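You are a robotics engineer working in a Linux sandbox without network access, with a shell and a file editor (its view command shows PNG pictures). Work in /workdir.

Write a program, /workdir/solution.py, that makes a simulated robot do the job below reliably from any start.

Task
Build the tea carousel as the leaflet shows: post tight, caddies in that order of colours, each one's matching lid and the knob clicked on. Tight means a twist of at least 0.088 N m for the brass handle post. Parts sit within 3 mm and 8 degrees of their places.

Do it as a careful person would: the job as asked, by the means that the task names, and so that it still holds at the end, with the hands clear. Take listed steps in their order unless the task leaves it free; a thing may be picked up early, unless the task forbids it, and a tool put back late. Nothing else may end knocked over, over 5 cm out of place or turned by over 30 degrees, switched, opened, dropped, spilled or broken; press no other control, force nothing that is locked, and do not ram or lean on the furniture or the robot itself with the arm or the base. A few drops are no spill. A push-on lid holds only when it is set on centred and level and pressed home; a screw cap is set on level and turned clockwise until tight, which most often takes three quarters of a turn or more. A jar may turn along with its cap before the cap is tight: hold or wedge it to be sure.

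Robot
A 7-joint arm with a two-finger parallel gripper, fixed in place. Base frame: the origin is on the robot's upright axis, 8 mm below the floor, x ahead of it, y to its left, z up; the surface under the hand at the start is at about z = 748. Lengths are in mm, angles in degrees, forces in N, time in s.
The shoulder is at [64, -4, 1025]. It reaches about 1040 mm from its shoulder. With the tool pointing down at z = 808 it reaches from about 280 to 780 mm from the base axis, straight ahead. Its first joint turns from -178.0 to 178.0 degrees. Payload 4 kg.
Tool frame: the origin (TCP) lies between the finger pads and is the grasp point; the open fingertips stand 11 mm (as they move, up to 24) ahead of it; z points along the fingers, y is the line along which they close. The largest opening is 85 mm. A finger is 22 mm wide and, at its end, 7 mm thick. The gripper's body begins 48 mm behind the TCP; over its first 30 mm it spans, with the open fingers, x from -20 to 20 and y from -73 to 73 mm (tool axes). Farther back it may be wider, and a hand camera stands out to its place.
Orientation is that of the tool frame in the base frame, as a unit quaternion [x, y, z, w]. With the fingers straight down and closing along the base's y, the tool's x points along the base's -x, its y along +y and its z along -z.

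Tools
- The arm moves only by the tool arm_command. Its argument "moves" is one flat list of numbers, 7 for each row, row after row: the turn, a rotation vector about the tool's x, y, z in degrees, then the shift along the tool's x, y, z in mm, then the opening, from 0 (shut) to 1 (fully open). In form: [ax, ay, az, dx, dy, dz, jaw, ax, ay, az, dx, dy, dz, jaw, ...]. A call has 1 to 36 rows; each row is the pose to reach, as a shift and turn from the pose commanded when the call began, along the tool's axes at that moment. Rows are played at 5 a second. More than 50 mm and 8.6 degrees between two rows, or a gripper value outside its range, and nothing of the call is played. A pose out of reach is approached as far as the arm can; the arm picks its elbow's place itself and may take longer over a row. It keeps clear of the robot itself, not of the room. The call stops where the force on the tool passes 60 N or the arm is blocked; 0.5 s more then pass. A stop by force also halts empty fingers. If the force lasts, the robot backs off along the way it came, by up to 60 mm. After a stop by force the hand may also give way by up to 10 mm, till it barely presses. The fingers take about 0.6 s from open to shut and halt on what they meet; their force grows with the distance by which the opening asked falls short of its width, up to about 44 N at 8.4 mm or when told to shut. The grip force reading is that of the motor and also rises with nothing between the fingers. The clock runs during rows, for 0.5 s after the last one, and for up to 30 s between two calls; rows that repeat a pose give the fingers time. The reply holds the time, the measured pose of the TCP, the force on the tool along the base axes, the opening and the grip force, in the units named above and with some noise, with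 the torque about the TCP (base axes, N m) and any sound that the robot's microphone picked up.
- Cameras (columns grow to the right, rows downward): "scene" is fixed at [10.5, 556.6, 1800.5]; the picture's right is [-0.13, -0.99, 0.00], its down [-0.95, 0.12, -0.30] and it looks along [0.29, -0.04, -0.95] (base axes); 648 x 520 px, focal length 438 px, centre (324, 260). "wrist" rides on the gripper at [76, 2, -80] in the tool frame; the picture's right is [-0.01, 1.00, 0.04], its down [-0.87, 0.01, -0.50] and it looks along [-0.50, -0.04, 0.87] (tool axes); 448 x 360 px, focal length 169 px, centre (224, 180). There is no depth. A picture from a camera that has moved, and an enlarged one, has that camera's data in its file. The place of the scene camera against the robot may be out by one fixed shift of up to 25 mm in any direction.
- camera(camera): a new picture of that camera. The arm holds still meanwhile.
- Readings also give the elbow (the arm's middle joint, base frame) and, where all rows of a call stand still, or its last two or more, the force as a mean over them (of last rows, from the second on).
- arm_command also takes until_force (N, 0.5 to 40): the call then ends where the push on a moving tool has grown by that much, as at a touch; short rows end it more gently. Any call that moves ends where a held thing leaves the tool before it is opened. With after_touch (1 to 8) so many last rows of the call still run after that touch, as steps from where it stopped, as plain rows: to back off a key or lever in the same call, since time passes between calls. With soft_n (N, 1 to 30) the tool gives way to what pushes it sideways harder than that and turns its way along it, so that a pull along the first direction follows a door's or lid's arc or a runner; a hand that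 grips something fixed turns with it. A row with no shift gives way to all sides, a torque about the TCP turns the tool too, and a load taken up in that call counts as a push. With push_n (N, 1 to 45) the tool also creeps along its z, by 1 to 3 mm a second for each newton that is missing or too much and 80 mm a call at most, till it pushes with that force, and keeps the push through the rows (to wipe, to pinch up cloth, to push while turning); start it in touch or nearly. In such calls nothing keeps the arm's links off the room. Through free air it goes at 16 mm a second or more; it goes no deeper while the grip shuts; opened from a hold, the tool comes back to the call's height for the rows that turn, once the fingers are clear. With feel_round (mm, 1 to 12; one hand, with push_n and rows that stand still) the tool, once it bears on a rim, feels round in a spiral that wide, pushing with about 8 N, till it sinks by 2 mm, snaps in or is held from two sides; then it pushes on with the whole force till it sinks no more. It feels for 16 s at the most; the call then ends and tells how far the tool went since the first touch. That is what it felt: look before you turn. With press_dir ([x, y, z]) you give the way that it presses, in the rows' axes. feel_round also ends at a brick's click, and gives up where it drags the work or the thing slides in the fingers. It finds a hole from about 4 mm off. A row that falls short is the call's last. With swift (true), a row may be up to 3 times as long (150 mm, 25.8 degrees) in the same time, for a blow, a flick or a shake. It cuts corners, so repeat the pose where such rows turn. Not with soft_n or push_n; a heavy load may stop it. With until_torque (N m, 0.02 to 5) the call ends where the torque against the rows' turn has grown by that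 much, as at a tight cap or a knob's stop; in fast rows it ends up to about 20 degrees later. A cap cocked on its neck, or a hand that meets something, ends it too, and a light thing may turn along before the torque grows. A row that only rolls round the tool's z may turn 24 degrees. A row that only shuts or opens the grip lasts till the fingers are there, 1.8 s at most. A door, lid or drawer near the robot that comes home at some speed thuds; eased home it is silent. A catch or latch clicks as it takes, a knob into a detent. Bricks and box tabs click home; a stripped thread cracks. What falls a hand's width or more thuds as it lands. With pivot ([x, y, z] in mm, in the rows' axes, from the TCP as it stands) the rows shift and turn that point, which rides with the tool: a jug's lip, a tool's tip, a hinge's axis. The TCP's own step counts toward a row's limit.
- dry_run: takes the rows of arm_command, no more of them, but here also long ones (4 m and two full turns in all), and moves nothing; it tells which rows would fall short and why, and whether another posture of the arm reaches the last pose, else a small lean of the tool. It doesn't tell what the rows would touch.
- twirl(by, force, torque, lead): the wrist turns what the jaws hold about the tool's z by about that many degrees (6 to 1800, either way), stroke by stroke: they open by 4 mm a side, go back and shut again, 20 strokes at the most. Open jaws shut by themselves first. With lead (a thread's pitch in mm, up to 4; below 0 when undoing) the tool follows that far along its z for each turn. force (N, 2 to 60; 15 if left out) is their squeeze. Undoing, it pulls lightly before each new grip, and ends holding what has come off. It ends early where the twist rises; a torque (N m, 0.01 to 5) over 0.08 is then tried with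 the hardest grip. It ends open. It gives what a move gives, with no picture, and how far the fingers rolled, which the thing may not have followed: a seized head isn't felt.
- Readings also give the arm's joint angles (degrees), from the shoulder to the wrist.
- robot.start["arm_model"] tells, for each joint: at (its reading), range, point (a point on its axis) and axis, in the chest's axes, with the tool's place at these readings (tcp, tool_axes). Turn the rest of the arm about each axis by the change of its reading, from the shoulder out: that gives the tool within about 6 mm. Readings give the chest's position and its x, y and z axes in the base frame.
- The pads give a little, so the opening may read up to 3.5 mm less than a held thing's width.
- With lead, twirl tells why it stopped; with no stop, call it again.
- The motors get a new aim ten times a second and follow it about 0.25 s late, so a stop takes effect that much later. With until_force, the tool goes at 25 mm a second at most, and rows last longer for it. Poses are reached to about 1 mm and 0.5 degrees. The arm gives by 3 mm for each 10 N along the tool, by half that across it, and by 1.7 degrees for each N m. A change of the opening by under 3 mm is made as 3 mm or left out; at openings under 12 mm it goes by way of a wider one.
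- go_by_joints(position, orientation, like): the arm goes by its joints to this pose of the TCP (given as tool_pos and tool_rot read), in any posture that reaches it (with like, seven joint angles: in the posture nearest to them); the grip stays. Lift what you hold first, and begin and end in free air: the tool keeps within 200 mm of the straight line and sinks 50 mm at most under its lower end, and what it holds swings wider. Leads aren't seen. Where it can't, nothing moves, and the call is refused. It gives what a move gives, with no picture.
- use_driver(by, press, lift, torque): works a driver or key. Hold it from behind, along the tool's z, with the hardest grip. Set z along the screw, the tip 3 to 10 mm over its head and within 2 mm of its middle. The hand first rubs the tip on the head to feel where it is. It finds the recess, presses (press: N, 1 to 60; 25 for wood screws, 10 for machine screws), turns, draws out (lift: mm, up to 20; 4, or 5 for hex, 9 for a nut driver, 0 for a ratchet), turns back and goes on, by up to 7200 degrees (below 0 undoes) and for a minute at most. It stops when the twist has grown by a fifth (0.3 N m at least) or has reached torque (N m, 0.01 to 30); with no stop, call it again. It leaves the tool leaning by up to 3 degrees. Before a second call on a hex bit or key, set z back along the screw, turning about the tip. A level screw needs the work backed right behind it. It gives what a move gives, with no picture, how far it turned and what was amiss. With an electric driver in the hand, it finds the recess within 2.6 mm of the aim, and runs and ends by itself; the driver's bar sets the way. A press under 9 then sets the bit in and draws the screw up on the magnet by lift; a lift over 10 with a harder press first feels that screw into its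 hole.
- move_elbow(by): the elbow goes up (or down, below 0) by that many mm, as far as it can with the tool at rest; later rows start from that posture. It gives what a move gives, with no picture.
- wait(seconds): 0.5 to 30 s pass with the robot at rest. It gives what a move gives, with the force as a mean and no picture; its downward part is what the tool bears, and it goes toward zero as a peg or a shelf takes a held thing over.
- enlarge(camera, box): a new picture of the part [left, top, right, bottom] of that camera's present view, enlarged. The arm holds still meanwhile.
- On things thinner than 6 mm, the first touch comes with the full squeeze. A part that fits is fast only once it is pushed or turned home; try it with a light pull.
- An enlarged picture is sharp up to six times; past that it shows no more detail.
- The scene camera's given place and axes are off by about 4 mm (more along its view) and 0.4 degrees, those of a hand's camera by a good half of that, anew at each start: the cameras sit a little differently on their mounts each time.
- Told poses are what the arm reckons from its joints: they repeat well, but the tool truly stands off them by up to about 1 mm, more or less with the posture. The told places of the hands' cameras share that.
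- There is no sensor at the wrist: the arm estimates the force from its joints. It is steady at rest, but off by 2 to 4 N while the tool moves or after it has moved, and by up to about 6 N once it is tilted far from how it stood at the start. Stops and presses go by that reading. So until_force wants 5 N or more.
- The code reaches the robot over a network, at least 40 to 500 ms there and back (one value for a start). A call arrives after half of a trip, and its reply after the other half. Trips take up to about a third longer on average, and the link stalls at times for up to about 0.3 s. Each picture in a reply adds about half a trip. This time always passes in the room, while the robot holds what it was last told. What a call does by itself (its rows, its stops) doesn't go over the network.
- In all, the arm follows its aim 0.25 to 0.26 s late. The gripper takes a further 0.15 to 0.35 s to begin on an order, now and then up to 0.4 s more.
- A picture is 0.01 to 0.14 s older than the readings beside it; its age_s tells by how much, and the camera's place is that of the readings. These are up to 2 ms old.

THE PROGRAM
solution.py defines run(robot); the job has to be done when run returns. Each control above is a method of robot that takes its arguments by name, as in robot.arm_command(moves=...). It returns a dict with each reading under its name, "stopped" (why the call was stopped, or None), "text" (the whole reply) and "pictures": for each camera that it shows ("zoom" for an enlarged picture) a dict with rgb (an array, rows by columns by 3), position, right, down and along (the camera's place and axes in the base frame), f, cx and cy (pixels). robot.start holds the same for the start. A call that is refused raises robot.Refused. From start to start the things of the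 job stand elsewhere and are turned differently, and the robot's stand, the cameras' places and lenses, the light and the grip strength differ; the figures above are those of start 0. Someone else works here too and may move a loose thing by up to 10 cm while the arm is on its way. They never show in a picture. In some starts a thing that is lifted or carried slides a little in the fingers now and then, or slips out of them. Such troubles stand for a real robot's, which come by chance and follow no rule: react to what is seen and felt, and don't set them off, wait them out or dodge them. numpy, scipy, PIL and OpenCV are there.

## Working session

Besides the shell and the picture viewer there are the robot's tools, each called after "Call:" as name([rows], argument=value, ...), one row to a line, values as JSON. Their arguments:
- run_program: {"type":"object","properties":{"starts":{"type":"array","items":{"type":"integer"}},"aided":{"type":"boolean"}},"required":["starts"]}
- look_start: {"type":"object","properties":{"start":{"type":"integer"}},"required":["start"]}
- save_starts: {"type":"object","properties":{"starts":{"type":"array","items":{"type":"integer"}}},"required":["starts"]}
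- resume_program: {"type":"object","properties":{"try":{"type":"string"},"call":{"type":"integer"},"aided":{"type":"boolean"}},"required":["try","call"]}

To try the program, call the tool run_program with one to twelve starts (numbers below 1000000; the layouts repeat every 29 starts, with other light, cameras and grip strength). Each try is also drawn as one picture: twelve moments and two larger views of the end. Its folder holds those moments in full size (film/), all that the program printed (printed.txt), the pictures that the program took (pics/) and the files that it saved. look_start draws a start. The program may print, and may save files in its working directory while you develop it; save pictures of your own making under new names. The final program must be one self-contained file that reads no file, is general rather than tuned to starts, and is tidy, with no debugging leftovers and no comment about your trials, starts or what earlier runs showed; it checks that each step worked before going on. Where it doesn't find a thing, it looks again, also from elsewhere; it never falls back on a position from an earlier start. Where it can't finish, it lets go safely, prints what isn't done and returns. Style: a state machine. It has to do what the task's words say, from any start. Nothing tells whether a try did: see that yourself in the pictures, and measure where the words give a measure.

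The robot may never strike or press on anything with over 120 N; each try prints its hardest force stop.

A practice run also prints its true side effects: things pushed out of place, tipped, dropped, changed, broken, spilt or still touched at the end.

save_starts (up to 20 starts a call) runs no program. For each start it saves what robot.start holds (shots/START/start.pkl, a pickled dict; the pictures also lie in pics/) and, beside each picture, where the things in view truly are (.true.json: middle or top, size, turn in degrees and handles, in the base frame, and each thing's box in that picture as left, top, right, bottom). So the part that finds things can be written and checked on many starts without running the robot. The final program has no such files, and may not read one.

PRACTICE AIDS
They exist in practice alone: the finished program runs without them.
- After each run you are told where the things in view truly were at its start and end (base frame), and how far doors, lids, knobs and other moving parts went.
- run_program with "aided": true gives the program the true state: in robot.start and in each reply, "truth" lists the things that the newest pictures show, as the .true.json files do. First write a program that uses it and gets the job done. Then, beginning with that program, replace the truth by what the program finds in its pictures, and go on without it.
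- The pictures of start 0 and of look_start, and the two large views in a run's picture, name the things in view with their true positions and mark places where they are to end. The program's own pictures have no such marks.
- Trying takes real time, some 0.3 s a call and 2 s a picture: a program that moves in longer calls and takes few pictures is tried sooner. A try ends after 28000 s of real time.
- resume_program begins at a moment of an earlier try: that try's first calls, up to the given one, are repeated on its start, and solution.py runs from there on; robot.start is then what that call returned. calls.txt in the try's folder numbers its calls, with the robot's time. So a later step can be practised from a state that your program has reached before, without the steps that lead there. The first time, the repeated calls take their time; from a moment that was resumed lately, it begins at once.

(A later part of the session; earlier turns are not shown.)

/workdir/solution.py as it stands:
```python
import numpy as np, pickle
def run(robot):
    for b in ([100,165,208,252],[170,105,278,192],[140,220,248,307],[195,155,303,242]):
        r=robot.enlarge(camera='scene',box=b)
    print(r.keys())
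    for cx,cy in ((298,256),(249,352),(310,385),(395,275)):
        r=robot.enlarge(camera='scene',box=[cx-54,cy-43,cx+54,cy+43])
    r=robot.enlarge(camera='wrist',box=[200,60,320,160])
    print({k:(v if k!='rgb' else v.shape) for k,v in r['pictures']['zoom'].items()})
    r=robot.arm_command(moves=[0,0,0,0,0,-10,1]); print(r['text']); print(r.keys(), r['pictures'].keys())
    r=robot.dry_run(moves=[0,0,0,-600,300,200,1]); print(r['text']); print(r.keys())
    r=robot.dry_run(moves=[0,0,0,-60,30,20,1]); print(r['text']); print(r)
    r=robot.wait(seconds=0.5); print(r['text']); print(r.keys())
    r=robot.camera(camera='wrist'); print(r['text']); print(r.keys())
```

Call:
run_program(starts=[0], aided=true)

```text
start 0: the program ran to its end; ended at 7 s after 14 calls; force stops 0; side effects: none; picture: runs/003_start0/film.png
truly, at the start (base frame, mm): marble carousel foot middle [368.0, 583.0, 797.0], turned -176.0 degrees; steel bearing middle [19.0, 633.0, 761.0], turned 129.0 degrees; wooden turntable middle [153.0, 723.0, 778.0], turned 165.0 degrees; red tea caddy middle [671.0, 335.0, 776.0], turned -25.0 degrees; yellow tea caddy middle [258.0, 384.0, 785.0], turned 28.0 degrees; green tea caddy middle [482.0, 267.0, 785.0], turned 81.0 degrees; blue tea caddy middle [536.0, 324.0, 785.0], turned -169.0 degrees; white tea caddy middle [445.0, 149.0, 776.0], turned -165.0 degrees; black tea caddy middle [494.0, 522.0, 785.0], turned 54.0 degrees; brass handle post middle [72.0, 581.0, 768.0], turned 57.0 degrees; wooden knob middle [146.0, 520.0, 771.0], turned 82.0 degrees; red caddy lid middle [403.0, 326.0, 764.0], turned -16.0 degrees; yellow caddy lid middle [175.0, 433.0, 764.0], turned 35.0 degrees; green caddy lid middle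 [284.0, 307.0, 764.0], turned 60.0 degrees; blue caddy lid middle [417.0, 465.0, 764.0], turned 115.0 degrees; white caddy lid middle [327.0, 300.0, 764.0], turned 21.0 degrees
truly, at the end (base frame, mm): marble carousel foot middle [368.0, 583.0, 797.0], turned -176.0 degrees; steel bearing middle [19.0, 633.0, 761.0], turned 129.0 degrees; wooden turntable middle [153.0, 723.0, 778.0], turned 165.0 degrees; red tea caddy middle [671.0, 335.0, 776.0], turned -25.0 degrees; yellow tea caddy middle [258.0, 384.0, 785.0], turned 28.0 degrees; green tea caddy middle [482.0, 267.0, 785.0], turned 81.0 degrees; blue tea caddy middle [536.0, 324.0, 785.0], turned -169.0 degrees; white tea caddy middle [445.0, 149.0, 776.0], turned -165.0 degrees; black tea caddy middle [494.0, 522.0, 785.0], turned 54.0 degrees; brass handle post middle [72.0, 581.0, 768.0], turned 57.0 degrees; wooden knob middle [146.0, 520.0, 771.0], turned 82.0 degrees; red caddy lid middle [403.0, 326.0, 764.0], turned -16.0 degrees; yellow caddy lid middle [175.0, 433.0, 764.0], turned 35.0 degrees; green caddy lid middle [284.0, 307.0, 764.0], turned 60.0 degrees; blue caddy lid middle [417.0, 465.0, 764.0], turned 115.0 degrees; white caddy lid middle [327.0, 300.0, 764.0], turned 21.0 degrees
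35.0, 776.0], 'size': [41.0, 41.0, 57.0], 'yaw': -25.0, 'tilt': 0, 'foot_top_z': [748.0, 805.0]}, {'name': 'yellow tea caddy', 'centre': [258.0, 384.0, 785.0], 'size': [41.0, 41.0, 57.0], 'yaw': 28.0, 'tilt': 0, 'foot_top_z': [757.0, 813.0]}, {'name': 'green tea caddy', 'centre': [482.0, 267.0, 785.0], 'size': [41.0, 41.0, 57.0], 'yaw': 81.0, 'tilt': 0, 'foot_top_z': [757.0, 813.0]}, {'name': 'blue tea caddy', 'centre': [536.0, 324.0, 785.0], 'size': [41.0, 41.0, 57.0], 'yaw': -169.0, 'tilt': 0, 'foot_top_z': [757.0, 813.0]}, {'name': 'white tea caddy', 'centre': [445.0, 149.0, 776.0], 'size': [41.0, 41.0, 57.0], 'yaw': -165.0, 'tilt': 0, 'foot_top_z': [748.0, 805.0]}, {'name': 'black tea caddy', 'centre': [494.0, 522.0, 785.0], 'size': [41.0, 41.0, 57.0], 'yaw': 54.0, 'tilt': 0, 'foot_top_z': [757.0, 813.0]}, {'name': 'brass handle post', 'centre': [72.0, 581.0, 768.0], 'size': [26.0, 26.0, 75.0], 'yaw': 57.0, 'tilt': 95, 'foot_top_z': [751.0, 784.0]}, {'name': 'wooden knob', 'centre': [146.0, 520.0, 771.0], 'size': [32.0, 32.0, 29.0], 'yaw': 82.0, 'tilt': 0, 'foot_top_z': [757.0, 786.0]}, {'name': 'red caddy lid', 'centre': [403.0, 326.0, 764.0], 'size': [43.0, 43.0, 15.0], 'yaw': -16.0, 'tilt': 0, 'foot_top_z': [757.0, 771.0]}, {'name': 'yellow caddy lid', 'centre': [175.0, 433.0, 764.0], 'size': [43.0, 43.0, 15.0], 'yaw': 35.0, 'tilt': 0, 'foot_top_z': [757.0, 771.0]}, {'name': 'green caddy lid', 'centre': [284.0, 307.0, 764.0], 'size': [43.0, 43.0, 15.0], 'yaw': 60.0, 'tilt': 0, 'foot_top_z': [757.0, 771.0]}, {'name': 'blue caddy lid', 'centre': [417.0, 465.0, 764.0], 'size': [43.0, 43.0, 15.0], 'yaw': 115.0, 'tilt': 0, 'foot_top_z': [757.0, 771.0]}, {'name': 'white caddy lid', 'centre': [327.0, 300.0, 764.0], 'size': [43.0, 43.0, 15.0], 'yaw': 21.0, 'tilt': 0, 'foot_top_z':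 [757.0, 771.0]}], 'pictures': {}}
t: 6.1
tool_pos: [340.3, 308.1, 1060.0]
tool_rot: [0.0, 1.0, 0.0, -0.001]
force: [0.7, -0.3, -0.9]
mean force: [0.65, -0.53, -0.87]
moment: [0.08, 0.2, 0.01]
gripper_width: 85.2
gripper_force: 0.1
joint angles: [46.5, 15.0, -1.2, 86.4, 0.2, 78.7, 132.3]
elbow: [139.2, 74.9, 1430.8]
chest position: [0.0, -0.1, 1024.9]
chest axes: [[1.0, 0.0, 0.0], [0.0, 1.0, 0.0], [0.0, 0.0, 1.0]]
dict_keys(['stopped', 'text', 't', 'tool_pos', 'tool_rot', 'force', 'mean force', 'moment', 'gripper_width', 'gripper_force', 'joint angles', 'elbow', 'chest position', 'chest axes', 'truth', 'pictures'])
taken
dict_keys(['stopped', 'text', 'taken', 'truth', 'pictures'])
```

```bash
cd /workdir; ls runs/003_start0 runs/003_start0/pics; cut -c1-400 runs/003_start0/printed.txt | head -40; cat runs/003_start0/calls.txt | cut -c1-200
cat > tmp/mont.py <<'E'
import sys
from PIL import Image
out=sys.argv[1]; cols=int(sys.argv[2]); sc=float(sys.argv[3]); fs=sys.argv[4:]
ims=[Image.open(f).convert('RGB') for f in fs]
ims=[i.resize((int(i.width*sc),int(i.height*sc)),Image.LANCZOS) if sc!=1 else i for i in ims]
w=max(i.width for i in ims);h=max(i.height for i in ims)
m=Image.new('RGB',(w*cols,h*((len(ims)+cols-1)//cols)))
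for k,i in enumerate(ims): m.paste(i,((k%cols)*w,(k//cols)*h))
m.save(out)
E
f=($(ls runs/003_start0/pics/*zoom*.png)); python3 tmp/mont.py tmp/a.png 2 1 ${f[@]:0:4}; python3 tmp/mont.py tmp/b.png 2 1 ${f[@]:4:4}
```

```text
runs/003_start0:
calls.txt
film
film.png
pics
printed.txt
solution.py

runs/003_start0/pics:
000_scene.json
000_scene.png
000_wrist.json
000_wrist.png
001_zoom.json
001_zoom.png
002_zoom.json
002_zoom.png
003_zoom.json
003_zoom.png
004_zoom.json
004_zoom.png
005_zoom.json
005_zoom.png
006_zoom.json
006_zoom.png
007_zoom.json
007_zoom.png
008_zoom.json
008_zoom.png
009_zoom.json
009_zoom.png
015_wrist.json
015_wrist.png
dict_keys(['stopped', 'text', '5.98 times; it has an f, cx and cy of its own', 'truth', 'pictures'])
{'position': array([ 265.7,  311.7, 1129.8]), 'right': array([ 0.0149,  0.9991, -0.0391]), 'down': array([0.8702, 0.0063, 0.4926]), 'along': array([ 0.4924, -0.0414, -0.8693]), 'f': 608.4, 'cx': 94.4, 'cy': 432.0, 'age_s': 0.046, 'rgb': (360, 448, 3)}
t: 4.3
tool_pos: [340.4, 308.1, 1060.3]
tool_rot: [0.0, 1.0, 0.001, -0.001]
force: [0.6, -0.7, -0.8]
moment: [0.12, 0.19, 0.01]
gripper_width: 85.2
gripper_force: 0.0
joint angles: [46.5, 15.0, -1.2, 86.3, 0.2, 78.7, 132.3]
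elbow: [139.2, 74.9, 1430.8]
joints allow a turn about the tool's z of: [360.0, -50.0]
chest position: [0.0, -0.1, 1024.9]
chest axes: [[1.0, 0.0, 0.0], [0.0, 1.0, 0.0], [0.0, 0.0, 1.0]]
dict_keys(['stopped', 'text', 't', 'tool_pos', 'tool_rot', 'force', 'moment', 'gripper_width', 'gripper_force', 'joint angles', 'elbow', "joints allow a turn about the tool's z of", 'chest position', 'chest axes', 'truth', 'pictures']) dict_keys([])
would fall short: row 1 (row 1: joint 4 at its end (1 is at the shoulder); short by 404.0 mm and 0.0 degrees; no clear posture reaches the last pose from here)
dict_keys(['stopped', 'text', 'would fall short', 'truth', 'pictures'])
every row is in reach
{'stopped': None, 'text': 'every row is in reach', 'every row is in reach': '', 'truth': [{'name': 'marble carousel foot', 'centre': [368.0, 583.0, 797.0], 'size': [132.0, 132.0, 81.0], 'yaw': -176.0, 'tilt': 0, 'foot_top_z': [757.0, 838.0]}, {'name': 'steel bearing', 'centre': [19.0, 633.0, 761.0], 'size': [49.0, 49.0, 8.0], 'yaw': 129.0, 'tilt': 0, 'foot_top_z': [757.0, 764.0]}, {'name': 'wooden
t: 6.1
tool_pos: [340.3, 308.1, 1060.0]
tool_rot: [0.0, 1.0, 0.0, -0.001]
force: [0.7, -0.3, -0.9]
mean force: [0.65, -0.53, -0.87]
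moment: [0.08, 0.2, 0.01]
gripper_width: 85.2
gripper_force: 0.1
joint angles: [46.5, 15.0, -1.2, 86.4, 0.2, 78.7, 132.3]
elbow: [139.2, 74.9, 1430.8]
chest position: [0.0, -0.1, 1024.9]
chest axes: [[1.0, 0.0, 0.0], [0.0, 1.0, 0.0], [0.0, 0.0, 1.0]]
dict_keys(['stopped', 'text', 't', 'tool_pos', 'tool_rot', 'force', 'mean force', 'moment', 'gripper_width', 'gripper_force', 'joint angles', 'elbow', 'chest position', 'chest axes', 'truth', 'pictures'])
taken
dict_keys(['stopped', 'text', 'taken', 'truth', 'pictures'])
1 0.1 s enlarge
2 0.5 s enlarge
3 0.9 s enlarge
4 1.3 s enlarge
5 1.6 s enlarge
6 2.0 s enlarge
7 2.3 s enlarge
8 2.8 s enlarge
9 3.1 s enlarge
10 4.3 s arm_command
11 4.5 s dry_run
12 4.8 s dry_run
13 6.1 s wait
14 6.5 s camera
```

View /workdir/tmp/a.png

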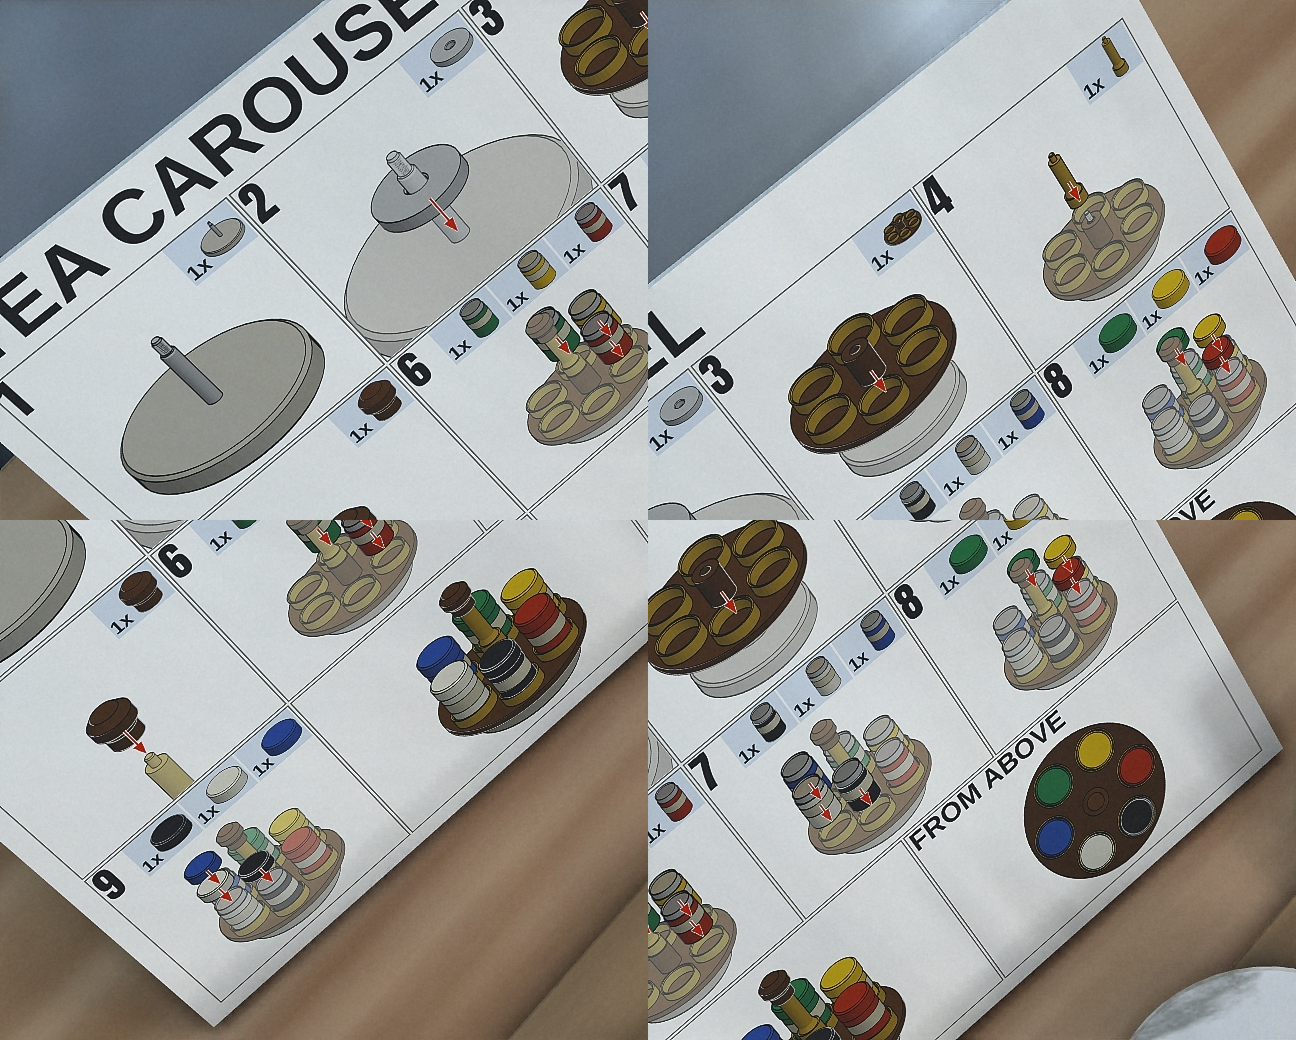

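View /workdir/tmp/b.png

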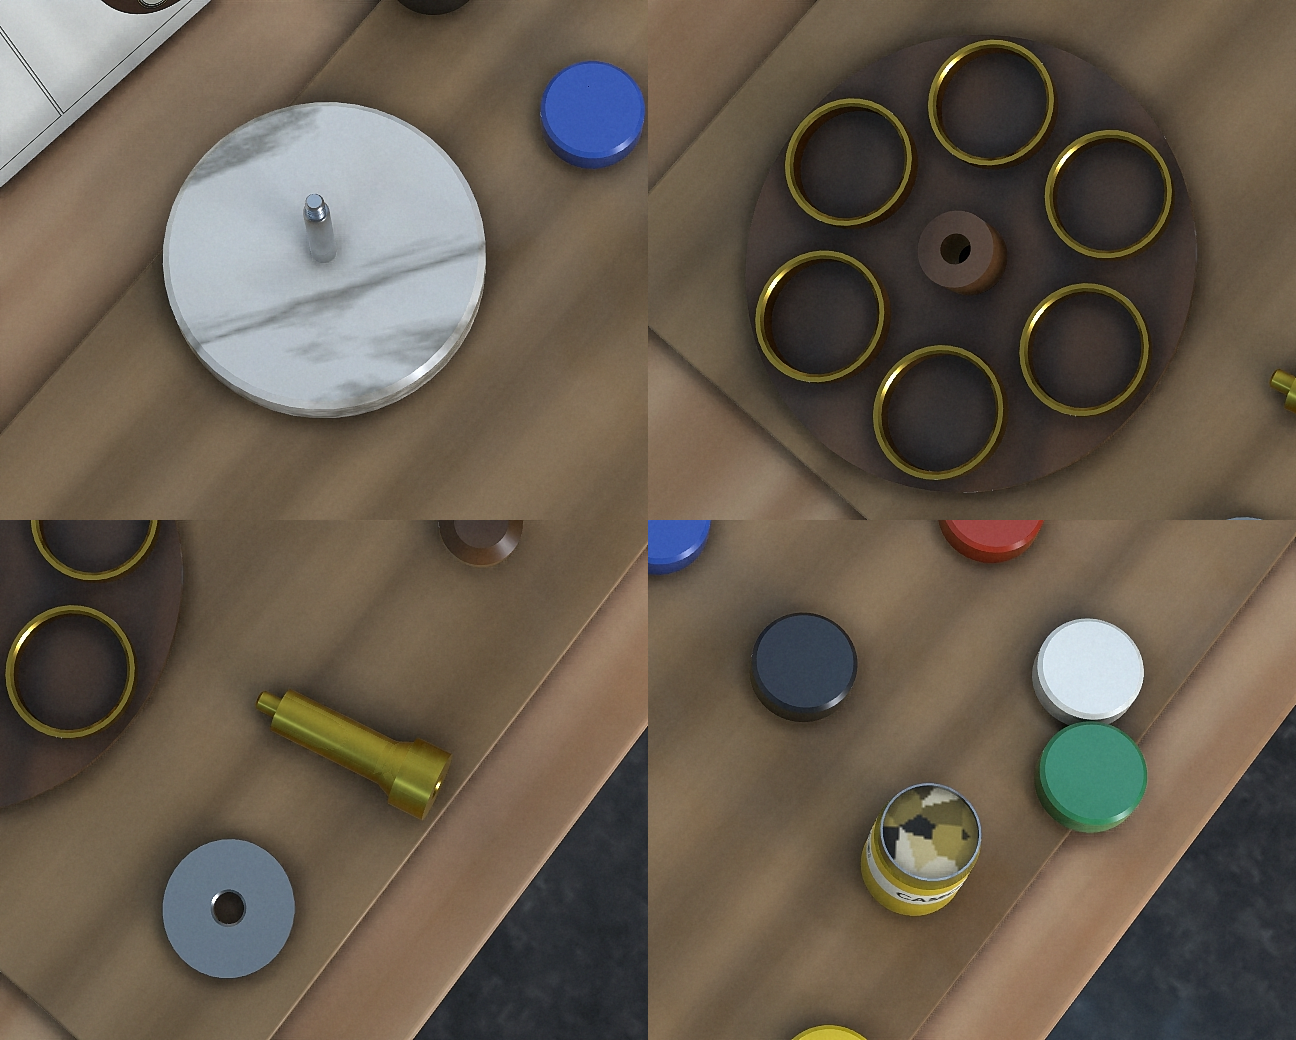

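```bash
mkdir -p /workdir/src /workdir/exp; cd /workdir
cat > src/a_base.py <<'E'
"""Builds the tea carousel: a state machine that looks, grips, sets and checks part by part.

Lengths are in mm, angles in degrees, forces in N; places are in the robot's base frame.
"""
from dataclasses import dataclass, field, replace
from itertools import combinations, product

import cv2
import numpy as np
from scipy import ndimage
from scipy.optimize import least_squares, linear_sum_assignment
from scipy.spatial.transform import Rotation

UP = np.array([0.0, 0.0, 1.0])


class Setback(Exception):
    """A step did not work out; the state machine may look again and repeat it."""


# ---------------------------------------------------------------- geometry

def unit(v):
    v = np.asarray(v, float)
    return v / np.maximum(np.linalg.norm(v, axis=-1, keepdims=True), 1e-12)


def length(v):
    return float(np.linalg.norm(v))


def flat(v):
    return np.array([v[0], v[1], 0.0])


def wrap(angle):
    return (angle + 180.0) % 360.0 - 180.0


def compass(angle):
    """The level unit vector(s) at this azimuth."""
    a = np.radians(angle)
    return np.stack([np.cos(a), np.sin(a), np.zeros_like(a)], -1)


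def azimuth(v):
    return float(np.degrees(np.arctan2(v[1], v[0])))


def angle_between(a, b):
    return float(np.degrees(np.arccos(np.clip(unit(a) @ unit(b), -1, 1))))


def turn(vector):
    """The rotation matrix of a rotation vector in degrees."""
    return cv2.Rodrigues(np.radians(np.asarray(vector, float)))[0]


def turn_vector(matrix):
    return Rotation.from_matrix(matrix).as_rotvec(degrees=True)


def swing(a, b):
    """The shortest rotation vector that takes direction a to direction b."""
    axis = np.cross(a, b)
    if length(axis) < 1e-9:
        axis = across(a)[0]
    return unit(axis) * angle_between(a, b)


def across(axis):
    """Two unit vectors that make a right-handed frame with this axis."""
    seed = np.array([1.0, 0, 0]) if abs(axis[2]) > 0.7 else UP
    first = unit(seed - axis * (seed @ axis))
    return first, np.cross(axis, first)


@dataclass
class Pose:
    """A frame: its origin and the matrix whose columns are its axes."""
    p: np.ndarray
    R: np.ndarray

    def outward(self, points):
        return np.asarray(points, float) @ self.R.T + self.p

    def inward(self, points):
        return (np.asarray(points, float) - self.p) @ self.R

    def shifted(self, by):
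        return Pose(self.p + by, self.R)

    def raised(self, by):
        return self.shifted(UP * by)

    def at_height(self, z):
        return self.raised(z - self.p[2])

    def turned(self, vector, about):
        R = turn(vector)
        return Pose(about + R @ (self.p - about), R @ self.R)


def attitude(heading, lean=(0.0, 0.0, 0.0)):
    """Tool axes: fingers down, the camera's side toward heading, then leant by a rotation vector."""
    x = compass(heading)
    return turn(lean) @ np.column_stack([x, np.cross(-UP, x), -UP])


def heading_and_lean(R):
    lean = swing(-UP, R[:, 2])
    return azimuth(turn(-lean) @ R[:, 0]), lean


E
cat > src/b_arm.py <<'E'
# ---------------------------------------------------------------- the arm

FULL_OPENING = 85.0
ROW_SHIFT, ROW_TURN, MOST_ROWS = 45.0, 8.0, 36


class Arm:
    """Moves of the tool in the base frame, and a reckoning of what the arm can reach."""

    def __init__(self, robot):
        self.robot = robot
        self.reading = robot.start
        self.jaw = FULL_OPENING
        model = robot.start["arm_model"]
        points = np.array(model["point"]) + robot.start["chest position"]
        tcp = np.array(model["tcp"]) + robot.start["chest position"]
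        self.shoulder = np.array([points[0][0], points[0][1], points[1][2]])
        self.upper = length(points[3] - points[1])
        self.fore = length(points[5] - points[3])
        self.hand = length(tcp - points[5])

    @property
    def pose(self):
        return Pose(np.array(self.reading["tool_pos"], float),
                    Rotation.from_quat(self.reading["tool_rot"]).as_matrix())

    @property
    def width(self):
        return float(self.reading["gripper_width"])

    @property
    def force(self):
        return np.array(self.reading.get("mean force", self.reading["force"]), float)

    def call(self, control, **arguments):
        self.reading = getattr(self.robot, control)(**arguments)
        return self.reading

    def bearing(self, point):
        return azimuth(point - self.shoulder)

    def wrist(self, pose):
        return pose.p - pose.R[:, 2] * self.hand

    def joints(self, pose):
        """Rough joint angles for this pose with the elbow up, or None where it is too far."""
        to_wrist = self.wrist(pose) - self.shoulder
        span = length(to_wrist)
        if not abs(self.upper - self.fore) < span < self.upper + self.fore:
            return None
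        out = unit(flat(to_wrist))
        side = np.array([-out[1], out[0], 0.0])
        at_shoulder = np.arccos((self.upper ** 2 + span ** 2 - self.fore ** 2) / (2 * self.upper * span))
        at_elbow = np.arccos((span ** 2 - self.upper ** 2 - self.fore ** 2) / (2 * self.upper * self.fore))
        pitch = np.arccos(to_wrist[2] / span) - at_shoulder
        forearm = out * np.sin(pitch + at_elbow) + UP * np.cos(pitch + at_elbow)
        under = out * np.cos(pitch + at_elbow) - UP * np.sin(pitch + at_elbow)
        x, y, z = pose.R.T
        twist = np.arctan2(z @ side, z @ under)
        hinge = side * np.cos(twist) - under * np.sin(twist)
        bend = np.arccos(np.clip(z @ forearm, -1, 1))
        roll = np.arctan2(x @ hinge, -y @ hinge)
        return np.degrees([np.arctan2(out[1], out[0]), pitch, 0.0, at_elbow, -twist, bend, roll])

    def strain(self, pose):
        """0 for an easy pose, more near the arm's limits, infinite beyond them."""
        q = self.joints(pose)
        if q is None or not (13 < q[3] < 138 and 12 < q[5] < 112 and abs(q[4]) < 140 and abs(q[6]) < 165):
            return np.inf
        return (max(0, 35 - q[3]) / 15 + max(0, 30 - q[5]) / 15 + max(0, q[5] - 100) / 15
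                + max(0, abs(q[4]) - 90) / 40 + max(0, abs(q[6]) - 140) / 25)

    def between(self, a, b, shift=ROW_SHIFT, spin=ROW_TURN):
        """Poses from a (left out) to b on a straight line, never rolling through the wrist's stop."""
        (head_a, lean_a), (head_b, lean_b) = heading_and_lean(a.R), heading_and_lean(b.R)
        roll = wrap(head_b - head_a)

        def path(by, count):
            return [Pose(a.p + (b.p - a.p) * t, attitude(head_a + by * t, lean_a + (lean_b - lean_a) * t))
                    for t in np.linspace(0, 1, count + 1)]

        def rows_for(by):
            swept = np.hypot(by, length(lean_b - lean_a)) + 0.3 * min(abs(by), length(lean_b - lean_a))
            return int(max(1, np.ceil(length(b.p - a.p) / shift), np.ceil(swept / spin)))

        rolls = [q[6] for q in map(self.joints, path(roll, 12)) if q is not None]
        if len(rolls) > 1 and np.abs(np.unwrap(rolls, period=360))[-1] > 185:
            roll -= 360 * np.sign(np.unwrap(rolls, period=360)[-1])
        return path(roll, rows_for(roll))[1:]

    def rows(self, poses, jaws=None):
        start = self.pose
        jaws = [self.jaw] * len(poses) if jaws is None else jaws
        return [float(v) for pose, jaw in zip(poses, jaws)
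                for v in (*turn_vector(start.R.T @ pose.R), *start.inward(pose.p), jaw / FULL_OPENING)]

    def move(self, *goals, shift=ROW_SHIFT, spin=ROW_TURN, **options):
        """Goes through these poses; gives the reason of a stop, or None."""
        poses, last = [], self.pose
        for goal in goals:
            poses += self.between(last, goal, shift, spin)
            last = goal
        for first in range(0, len(poses), MOST_ROWS):
            reply = self.call("arm_command", moves=self.rows(poses[first:first + MOST_ROWS]), **options)
            if reply["stopped"]:
                return reply["stopped"]
        return None

    def stay(self, count=2, **options):
        return self.call("arm_command", moves=[0, 0, 0, 0, 0, 0, self.jaw / FULL_OPENING] * count, **options)

    def set_jaw(self, opening):
        self.jaw = float(np.clip(opening, 0, FULL_OPENING))
        return self.stay(3)


E
cat > build.py <<'E'
import sys,glob
parts=[open(f).read() for f in sorted(glob.glob('/workdir/src/*.py'))]
if len(sys.argv)>1:
    parts+= [open('/workdir/exp/dev.py').read()]+[open(f).read() for f in sys.argv[1:]]
open('/workdir/solution.py','w').write(''.join(parts).rstrip()+'\n')
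E
python3 - <<'E'
import pickle
s=pickle.load(open('/workdir/shots/0/start.pkl','rb'))
open('/workdir/exp/dev.py','w').write('''
import json, pickle, time, traceback
DEV_MODEL=%r
class Spy:
    """dev only: logs every call"""
    def __init__(s, robot):
        s.r=robot; s.start=robot.start; s.Refused=robot.Refused; s.n=0; s.log=open('log.txt','w'); s.last=robot.start; s.meta={}
        s.start.setdefault('arm_model',DEV_MODEL); s.truth={}; s.note(s.start)
    def note(s,r):
        for t in r.get('truth',[]) or []: s.truth[t['name']]=t
    def say(s,*a):
        print('#',*a,file=s.log,flush=True)
    def __getattr__(s,name):
        f=getattr(s.r,name)
        def g(**k):
            try: r=f(**k)
            except s.Refused as e:
                s.n+=1; print(s.n,name,'REFUSED',e,file=s.log,flush=True); raise
            s.n+=1; s.note(r)
            kk={a:(len(b)//7 if a=='moves' else (np.round(b,2).tolist() if not isinstance(b,(str,bool)) else b)) for a,b in k.items()}
            if 'tool_pos' in r:
                s.last=r
                extra=[l for l in r['text'].split('\\n') if l.split(':')[0] not in ('t','tool_pos','tool_rot','force','mean force','moment','gripper_width','gripper_force','joint angles','elbow','chest position','chest axes',"joints allow a turn about the tool's z of")]
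                print(s.n,name[:5],kk,'t',r['t'],'p',r['tool_pos'],'F',r.get('mean force',r['force']),'M',r['moment'],'w',r['gripper_width'],r['gripper_force'],'q',[round(q) for q in r['joint angles']],extra or '',file=s.log,flush=True)
            elif r['pictures']:
                s.meta[s.n]=dict(cam=k['camera'],pos=s.last['tool_pos'],rot=s.last['tool_rot'],w=s.last['gripper_width'],truth=r.get('truth'))
                json.dump(s.meta,open('meta.json','w'))
                print(s.n,name,kk,file=s.log,flush=True)
            else: print(s.n,name,kk,r['text'],file=s.log,flush=True)
            return r
        return g
'''%s['arm_model'])
E
cat > exp/e1.py <<'E'
def run(robot):
    robot=Spy(robot); arm=Arm(robot)
    w=robot.start['pictures']['wrist']; P0=arm.pose
    cp=P0.inward(w['position']); cR=P0.R.T@np.column_stack([w['right'],w['down'],w['along']])
    sc=robot.start['pictures']['scene']
    def zoom(pt,rad):
        q=(arm.pose.inward(pt)-cp)@cR; u=q[:2]/q[2]*w['f']+[224,180]; h=max(30,rad*w['f']/q[2]*length(q)/q[2])
        robot.enlarge(camera='wrist',box=[float(v) for v in (u[0]-h*1.244,u[1]-h,u[0]+h*1.244,u[1]+h)])
    def szoom(pt,rad):
        q=(pt-sc['position'])@np.column_stack([sc['right'],sc['down'],sc['along']]); u=q[:2]/q[2]*sc['f']+[324,260]; h=rad*sc['f']/q[2]
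        robot.enlarge(camera='scene',box=[float(v) for v in (u[0]-h*1.246,u[1]-h,u[0]+h*1.246,u[1]+h)])
    def look(pt,head,elev,dist,lean=0):
        R=attitude(head,np.cross(UP,compass(head))*lean)
        c=pt+dist*(compass(head)*np.cos(np.radians(elev))+UP*np.sin(np.radians(elev)))
        g=Pose(c-R@cp,R); robot.say('goal',g.p.round(),arm.joints(g))
        arm.move(arm.pose.at_height(max(900,arm.pose.p[2])),g.at_height(max(900,g.p[2])),g)
    C=lambda n:np.array(robot.truth[n]['centre'])
    robot.say(arm.joints(arm.pose),robot.start['joint angles'])
    for n,rad in (('yellow tea caddy',42),('yellow caddy lid',30),('wooden knob',28),('brass handle post',48),('steel bearing',32)):
        p=C(n); b=arm.bearing(p)
        look(p,b+100,60,170); zoom(p,rad)
        look(p,b+150,25,200,35); zoom(p,rad)
        look(p,b-60,62,190); zoom(p,rad)
    for n,rad in (('marble carousel foot',80),('wooden turntable',95)):
        p=C(n); b=arm.bearing(p)
        look(p,b+130,60,210); zoom(p,rad); zoom(p+UP*20,35)
        look(p,b+155,28,240,35); zoom(p,rad); zoom(p+UP*20,35)
        look(p,b-120,62,210); zoom(p,rad); zoom(p+UP*20,35)
    # the hand, from the side
    g=Pose(np.array([330.,560,1250]),attitude(150,np.cross(compass(240),-UP)*85))
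    arm.move(arm.pose.at_height(1000),Pose(np.array([300.,450,1100]),attitude(150)),g)
    for j in (85,60,45,28,0):
        arm.set_jaw(j); szoom(arm.pose.outward([0,0,-90]),140)
    arm.move(Pose(g.p,g.R@turn([0,0,90])))
    for j in (85,60,45,28,0):
        arm.set_jaw(j); szoom(arm.pose.outward([0,0,-50]),100); robot.camera(camera='wrist')
E
python3 build.py exp/e1.py
```

```text
(no output)
```

Call:
run_program(starts=[0], aided=true)

```text
start 0: the program crashed; ended at 127 s after 52 calls; force stops 0; side effects: none; picture: runs/004_start0/film.png
truly, at the start (base frame, mm): marble carousel foot middle [368.0, 583.0, 797.0], turned -176.0 degrees; steel bearing middle [19.0, 633.0, 761.0], turned 129.0 degrees; wooden turntable middle [153.0, 723.0, 778.0], turned 165.0 degrees; red tea caddy middle [671.0, 335.0, 776.0], turned -25.0 degrees; yellow tea caddy middle [258.0, 384.0, 785.0], turned 28.0 degrees; green tea caddy middle [482.0, 267.0, 785.0], turned 81.0 degrees; blue tea caddy middle [536.0, 324.0, 785.0], turned -169.0 degrees; white tea caddy middle [445.0, 149.0, 776.0], turned -165.0 degrees; black tea caddy middle [494.0, 522.0, 785.0], turned 54.0 degrees; brass handle post middle [72.0, 581.0, 768.0], turned 57.0 degrees; wooden knob middle [146.0, 520.0, 771.0], turned 82.0 degrees; red caddy lid middle [403.0, 326.0, 764.0], turned -16.0 degrees; yellow caddy lid middle [175.0, 433.0, 764.0], turned 35.0 degrees; green caddy lid middle [284.0, 307.0, 764.0], turned 60.0 degrees; blue caddy lid middle [417.0, 465.0, 764.0], turned 115.0 degrees; white caddy lid middle [327.0, 300.0, 764.0], turned 21.0 degrees
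truly, at the end (base frame, mm): marble carousel foot middle [368.0, 583.0, 797.0], turned -176.0 degrees; steel bearing middle [19.0, 633.0, 761.0], turned 129.0 degrees; wooden turntable middle [153.0, 723.0, 778.0], turned 165.0 degrees; red tea caddy middle [671.0, 335.0, 776.0], turned -25.0 degrees; yellow tea caddy middle [258.0, 384.0, 785.0], turned 28.0 degrees; green tea caddy middle [482.0, 267.0, 785.0], turned 81.0 degrees; blue tea caddy middle [536.0, 324.0, 785.0], turned -169.0 degrees; white tea caddy middle [445.0, 149.0, 776.0], turned -165.0 degrees; black tea caddy middle [494.0, 522.0, 785.0], turned 54.0 degrees; brass handle post middle [72.0, 581.0, 768.0], turned 57.0 degrees; wooden knob middle [146.0, 520.0, 771.0], turned 82.0 degrees; red caddy lid middle [403.0, 326.0, 764.0], turned -16.0 degrees; green caddy lid middle [284.0, 307.0, 764.0], turned 60.0 degrees; blue caddy lid middle [417.0, 465.0, 764.0], turned 115.0 degrees; white caddy lid middle [327.0, 300.0, 764.0], turned 21.0 degrees; black caddy lid middle [345.0, 415.0, 764.0], turned -177.0 degrees
Traceback (most recent call last):
  File "solution.py", line 292, in run
    arm.move(arm.pose.at_height(1000),Pose(np.array([300.,450,1100]),attitude(150)),g)
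    ~~~~~~~~^^^^^^^^^^^^^^^^^^^^^^^^^^^^^^^^^^^^^^^^^^^^^^^^^^^^^^^^^^^^^^^^^^^^^^^^^^
  File "solution.py", line 218, in move
    reply = self.call("arm_command", moves=self.rows(poses[first:first + MOST_ROWS]), **options)
  File "solution.py", line 150, in call
    self.reading = getattr(self.robot, control)(**arguments)
                   ~~~~~~~~~~~~~~~~~~~~~~~~~~~~^^^^^^^^^^^^^
  File "solution.py", line 246, in g
    try: r=f(**k)
           ~^^^^^
Refused: row 1 steps farther than a row can; nothing moved
```

```bash
cd /workdir; d=$(ls -d runs/* | tail -1); ls $d; cut -c1-220 $d/log.txt | head -24; ls $d/pics | grep png | tr '\n' ' '
```

```text
calls.txt
film
film.png
log.txt
meta.json
pics
printed.txt
solution.py
# [ 4.76698705e+01  1.53025296e+01  0.00000000e+00  8.78627575e+01
 -8.69741903e-02  7.69118936e+01  1.32349882e+02] [46.6, 15.3, -1.1, 87.9, 0.2, 76.9, 132.3]
# goal [247. 384. 852.] [ 64.00298694  29.98442438   0.         106.40644673  -0.
  43.60912889  98.72632609]
1 arm_c {'moves': 8} t 2.2 p [247.2, 383.8, 852.1] F [0.0, 0.3, -0.1] M [0.07, -0.04, 0.23] w 85.2 0.2 q [63, 30, -1, 106, 1, 44, 99] 
2 enlarge {'camera': 'wrist', 'box': [178.96, 139.59, 282.99, 223.22]}
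# goal [197. 341. 847.] [ 92.76471709  24.7427714    0.         142.50721151 101.22680871
  30.43783134  22.17345281]
3 arm_c {'moves': 13} t 7.0 p [197.1, 341.0, 846.0] F [0.5, -1.9, 0.9] M [0.22, 0.28, 0.24] w 85.2 0.1 q [77, 27, -20, 142, 98, 40, 25] 
4 enlarge {'camera': 'wrist', 'box': [186.89, 146.3, 275.37, 217.43]}
# goal [272. 388. 873.] [ 61.32990975  29.52822185   0.         102.07983869  -0.
  48.39193946 -58.60059672]
5 arm_c {'moves': 31} t 14.4 p [273.1, 388.1, 874.3] F [0.7, -0.6, -0.5] M [0.05, 0.15, -0.01] w 85.2 0.1 q [60, 29, -1, 102, 0, 49, -59] 
6 enlarge {'camera': 'wrist', 'box': [185.14, 137.92, 277.5, 212.17]}
# goal [165. 430. 831.] [ 76.35728128  33.69587199   0.         104.47479164  -0.
  41.82933637  98.7722501 ]
7 arm_c {'moves': 25} t 20.4 p [163.9, 430.6, 829.7] F [0.7, -0.1, 0.5] M [0.12, 0.2, 0.19] w 85.2 0.2 q [51, 41, -40, 103, 34, 49, 68] 
8 enlarge {'camera': 'wrist', 'box': [193.7, 152.06, 268.52, 212.2]}
# goal [125. 378. 826.] [103.39847319  29.86295017   0.         140.99658192 108.97142977
  31.05515793  15.18354217]
9 arm_c {'moves': 13} t 24.2 p [125.5, 378.0, 825.8] F [0.6, -2.6, 0.3] M [0.28, -0.03, 0.44] w 85.2 0.1 q [77, 36, -36, 140, 103, 51, 23] 
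10 enlarge {'camera': 'wrist', 'box': [194.15, 150.74, 268.79, 210.74]}
# goal [188. 440. 852.] [ 73.7788987   33.13298857   0.         100.26449442  -0.
  46.60251701 -58.64936733]
000_scene.png 000_wrist.png 002_zoom.png 005_zoom.png 008_zoom.png 011_zoom.png 013_zoom.png 016_zoom.png 019_zoom.png 021_zoom.png 024_zoom.png 027_zoom.png 029_zoom.png 032_zoom.png 035_zoom.png 037_zoom.png 040_zoom.png 043_zoom.png 044_zoom.png 046_zoom.png 047_zoom.png 051_zoom.png 052_zoom.png 055_zoom.png 056_zoom.png 058_zoom.png 059_zoom.png 063_zoom.png 064_zoom.png 
```

```bash
cd /workdir; d=runs/004_start0; grep -v '^#\|^ ' $d/log.txt | grep arm_c | cut -c1-260 | tail -18
f=($(ls $d/pics/*zoom*.png)); python3 tmp/mont.py tmp/a.png 3 1 ${f[@]:0:9}; python3 tmp/mont.py tmp/b.png 4 1 ${f[9]} ${f[10]} ${f[11]} ${f[13]} ${f[15]} ${f[17]} ${f[18]} ${f[20]} ${f[21]} ${f[22]} ${f[23]} ${f[24]}
```

```text
15 arm_c {'moves': 13} t 41.8 p [102.1, 461.4, 833.3] F [1.6, -2.4, 0.0] M [0.24, 0.19, 0.36] w 85.2 0.1 q [70, 42, -45, 127, 98, 55, 42] 
17 arm_c {'moves': 31} t 49.2 p [158.1, 528.0, 858.9] F [-0.2, -1.3, 1.3] M [0.23, 0.02, 0.08] w 85.2 0.1 q [66, 44, -23, 82, 18, 58, -73] 
19 arm_c {'moves': 25} t 55.3 p [62.4, 576.4, 835.3] F [-0.5, -1.7, 0.7] M [0.33, 0.01, 0.23] w 85.2 0.1 q [64, 61, -58, 73, 51, 72, 66] 
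21 arm_c {'moves': 13} t 59.1 p [36.8, 515.2, 829.9] F [-1.2, -0.2, 0.5] M [-0.02, 0.12, 0.31] w 85.2 0.0 q [73, 49, -52, 118, 98, 60, 51] 
23 arm_c {'moves': 31} t 66.6 p [82.7, 591.2, 855.4] F [-1.5, -1.4, 0.3] M [0.23, -0.24, -0.02] w 85.2 0.1 q [72, 53, -34, 68, 29, 68, -78] 
25 arm_c {'moves': 24} t 72.6 p [10.5, 627.6, 828.6] F [0.7, -0.4, 1.0] M [0.16, 0.15, 0.21] w 85.2 0.0 q [73, 68, -62, 58, 56, 80, 71] 
27 arm_c {'moves': 13} t 76.2 p [-11.2, 565.2, 822.0] F [-0.2, -1.3, -0.2] M [0.19, 0.03, 0.25] w 85.2 0.0 q [77, 55, -54, 108, 99, 64, 60] 
29 arm_c {'moves': 32} t 83.7 p [29.6, 642.9, 848.8] F [-0.6, -0.8, 0.9] M [0.09, -0.2, 0.26] w 85.2 0.1 q [78, 62, -42, 53, 37, 76, -77] 
31 arm_c {'moves': 23} t 89.4 p [338.6, 574.0, 900.6] F [0.2, -0.4, -0.1] M [-0.04, 0.13, 0.23] w 85.2 0.1 q [44, 66, -70, 50, 59, 91, 102] 
34 arm_c {'moves': 9} t 92.7 p [286.2, 517.4, 886.8] F [0.0, -1.3, 0.5] M [0.04, -0.11, 0.29] w 85.2 0.1 q [39, 50, -64, 108, 93, 65, 71] 
37 arm_c {'moves': 36} t 101.3 p [378.8, 562.0, 901.8] F [-0.8, -0.5, 0.0] M [0.01, -0.27, 0.09] w 85.2 0.2 q [46, 58, -42, 50, 36, 80, -121] 
38 arm_c {'moves': 3} t 102.7 p [383.5, 564.5, 902.4] F [-0.7, 0.2, 0.4] M [0.07, 0.03, 0.23] w 85.2 0.1 q [48, 59, -38, 45, 32, 83, -132] 
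41 arm_c {'moves': 36} t 111.5 p [129.1, 703.7, 880.3] F [-0.2, -0.8, -1.3] M [0.25, 0.01, 0.07] w 85.2 0.0 q [78, 74, -64, 17, 61, 98, 119] 
44 arm_c {'moves': 9} t 115.1 p [100.1, 632.4, 867.7] F [0.5, -0.8, -0.6] M [-0.06, 0.16, 0.06] w 85.2 0.0 q [63, 56, -60, 96, 94, 63, 78] 
47 arm_c {'moves': 36} t 124.1 p [171.4, 708.7, 899.4] F [0.5, -1.3, -0.2] M [0.18, 0.11, 0.09] w 85.2 0.1 q [81, 75, -41, 2, 41, 102, -112] 
48 arm_c {'moves': 2} t 125.0 p [171.5, 708.6, 899.3] F [0.5, -1.5, 0.0] M [0.23, 0.11, 0.09] w 85.2 0.1 q [81, 75, -41, 2, 41, 102, -112] ['out of reach, approached as far as the arm can: row 1 (row 1: joint 4 at its end (1 is at the shoulder); short by 5.0 m
51 arm_c {'moves': 36} t 126.8 p [171.9, 706.8, 909.6] F [-0.1, -1.5, -0.4] M [0.23, -0.02, 0.12] w 85.2 0.1 q [81, 75, -40, 2, 41, 103, -111] ['out of reach, approached as far as the arm can: row 1 (row 1: joint 4 at its end (1 is at the shoulder); short by 2
52 arm_command REFUSED row 1 steps farther than a row can; nothing moved
```

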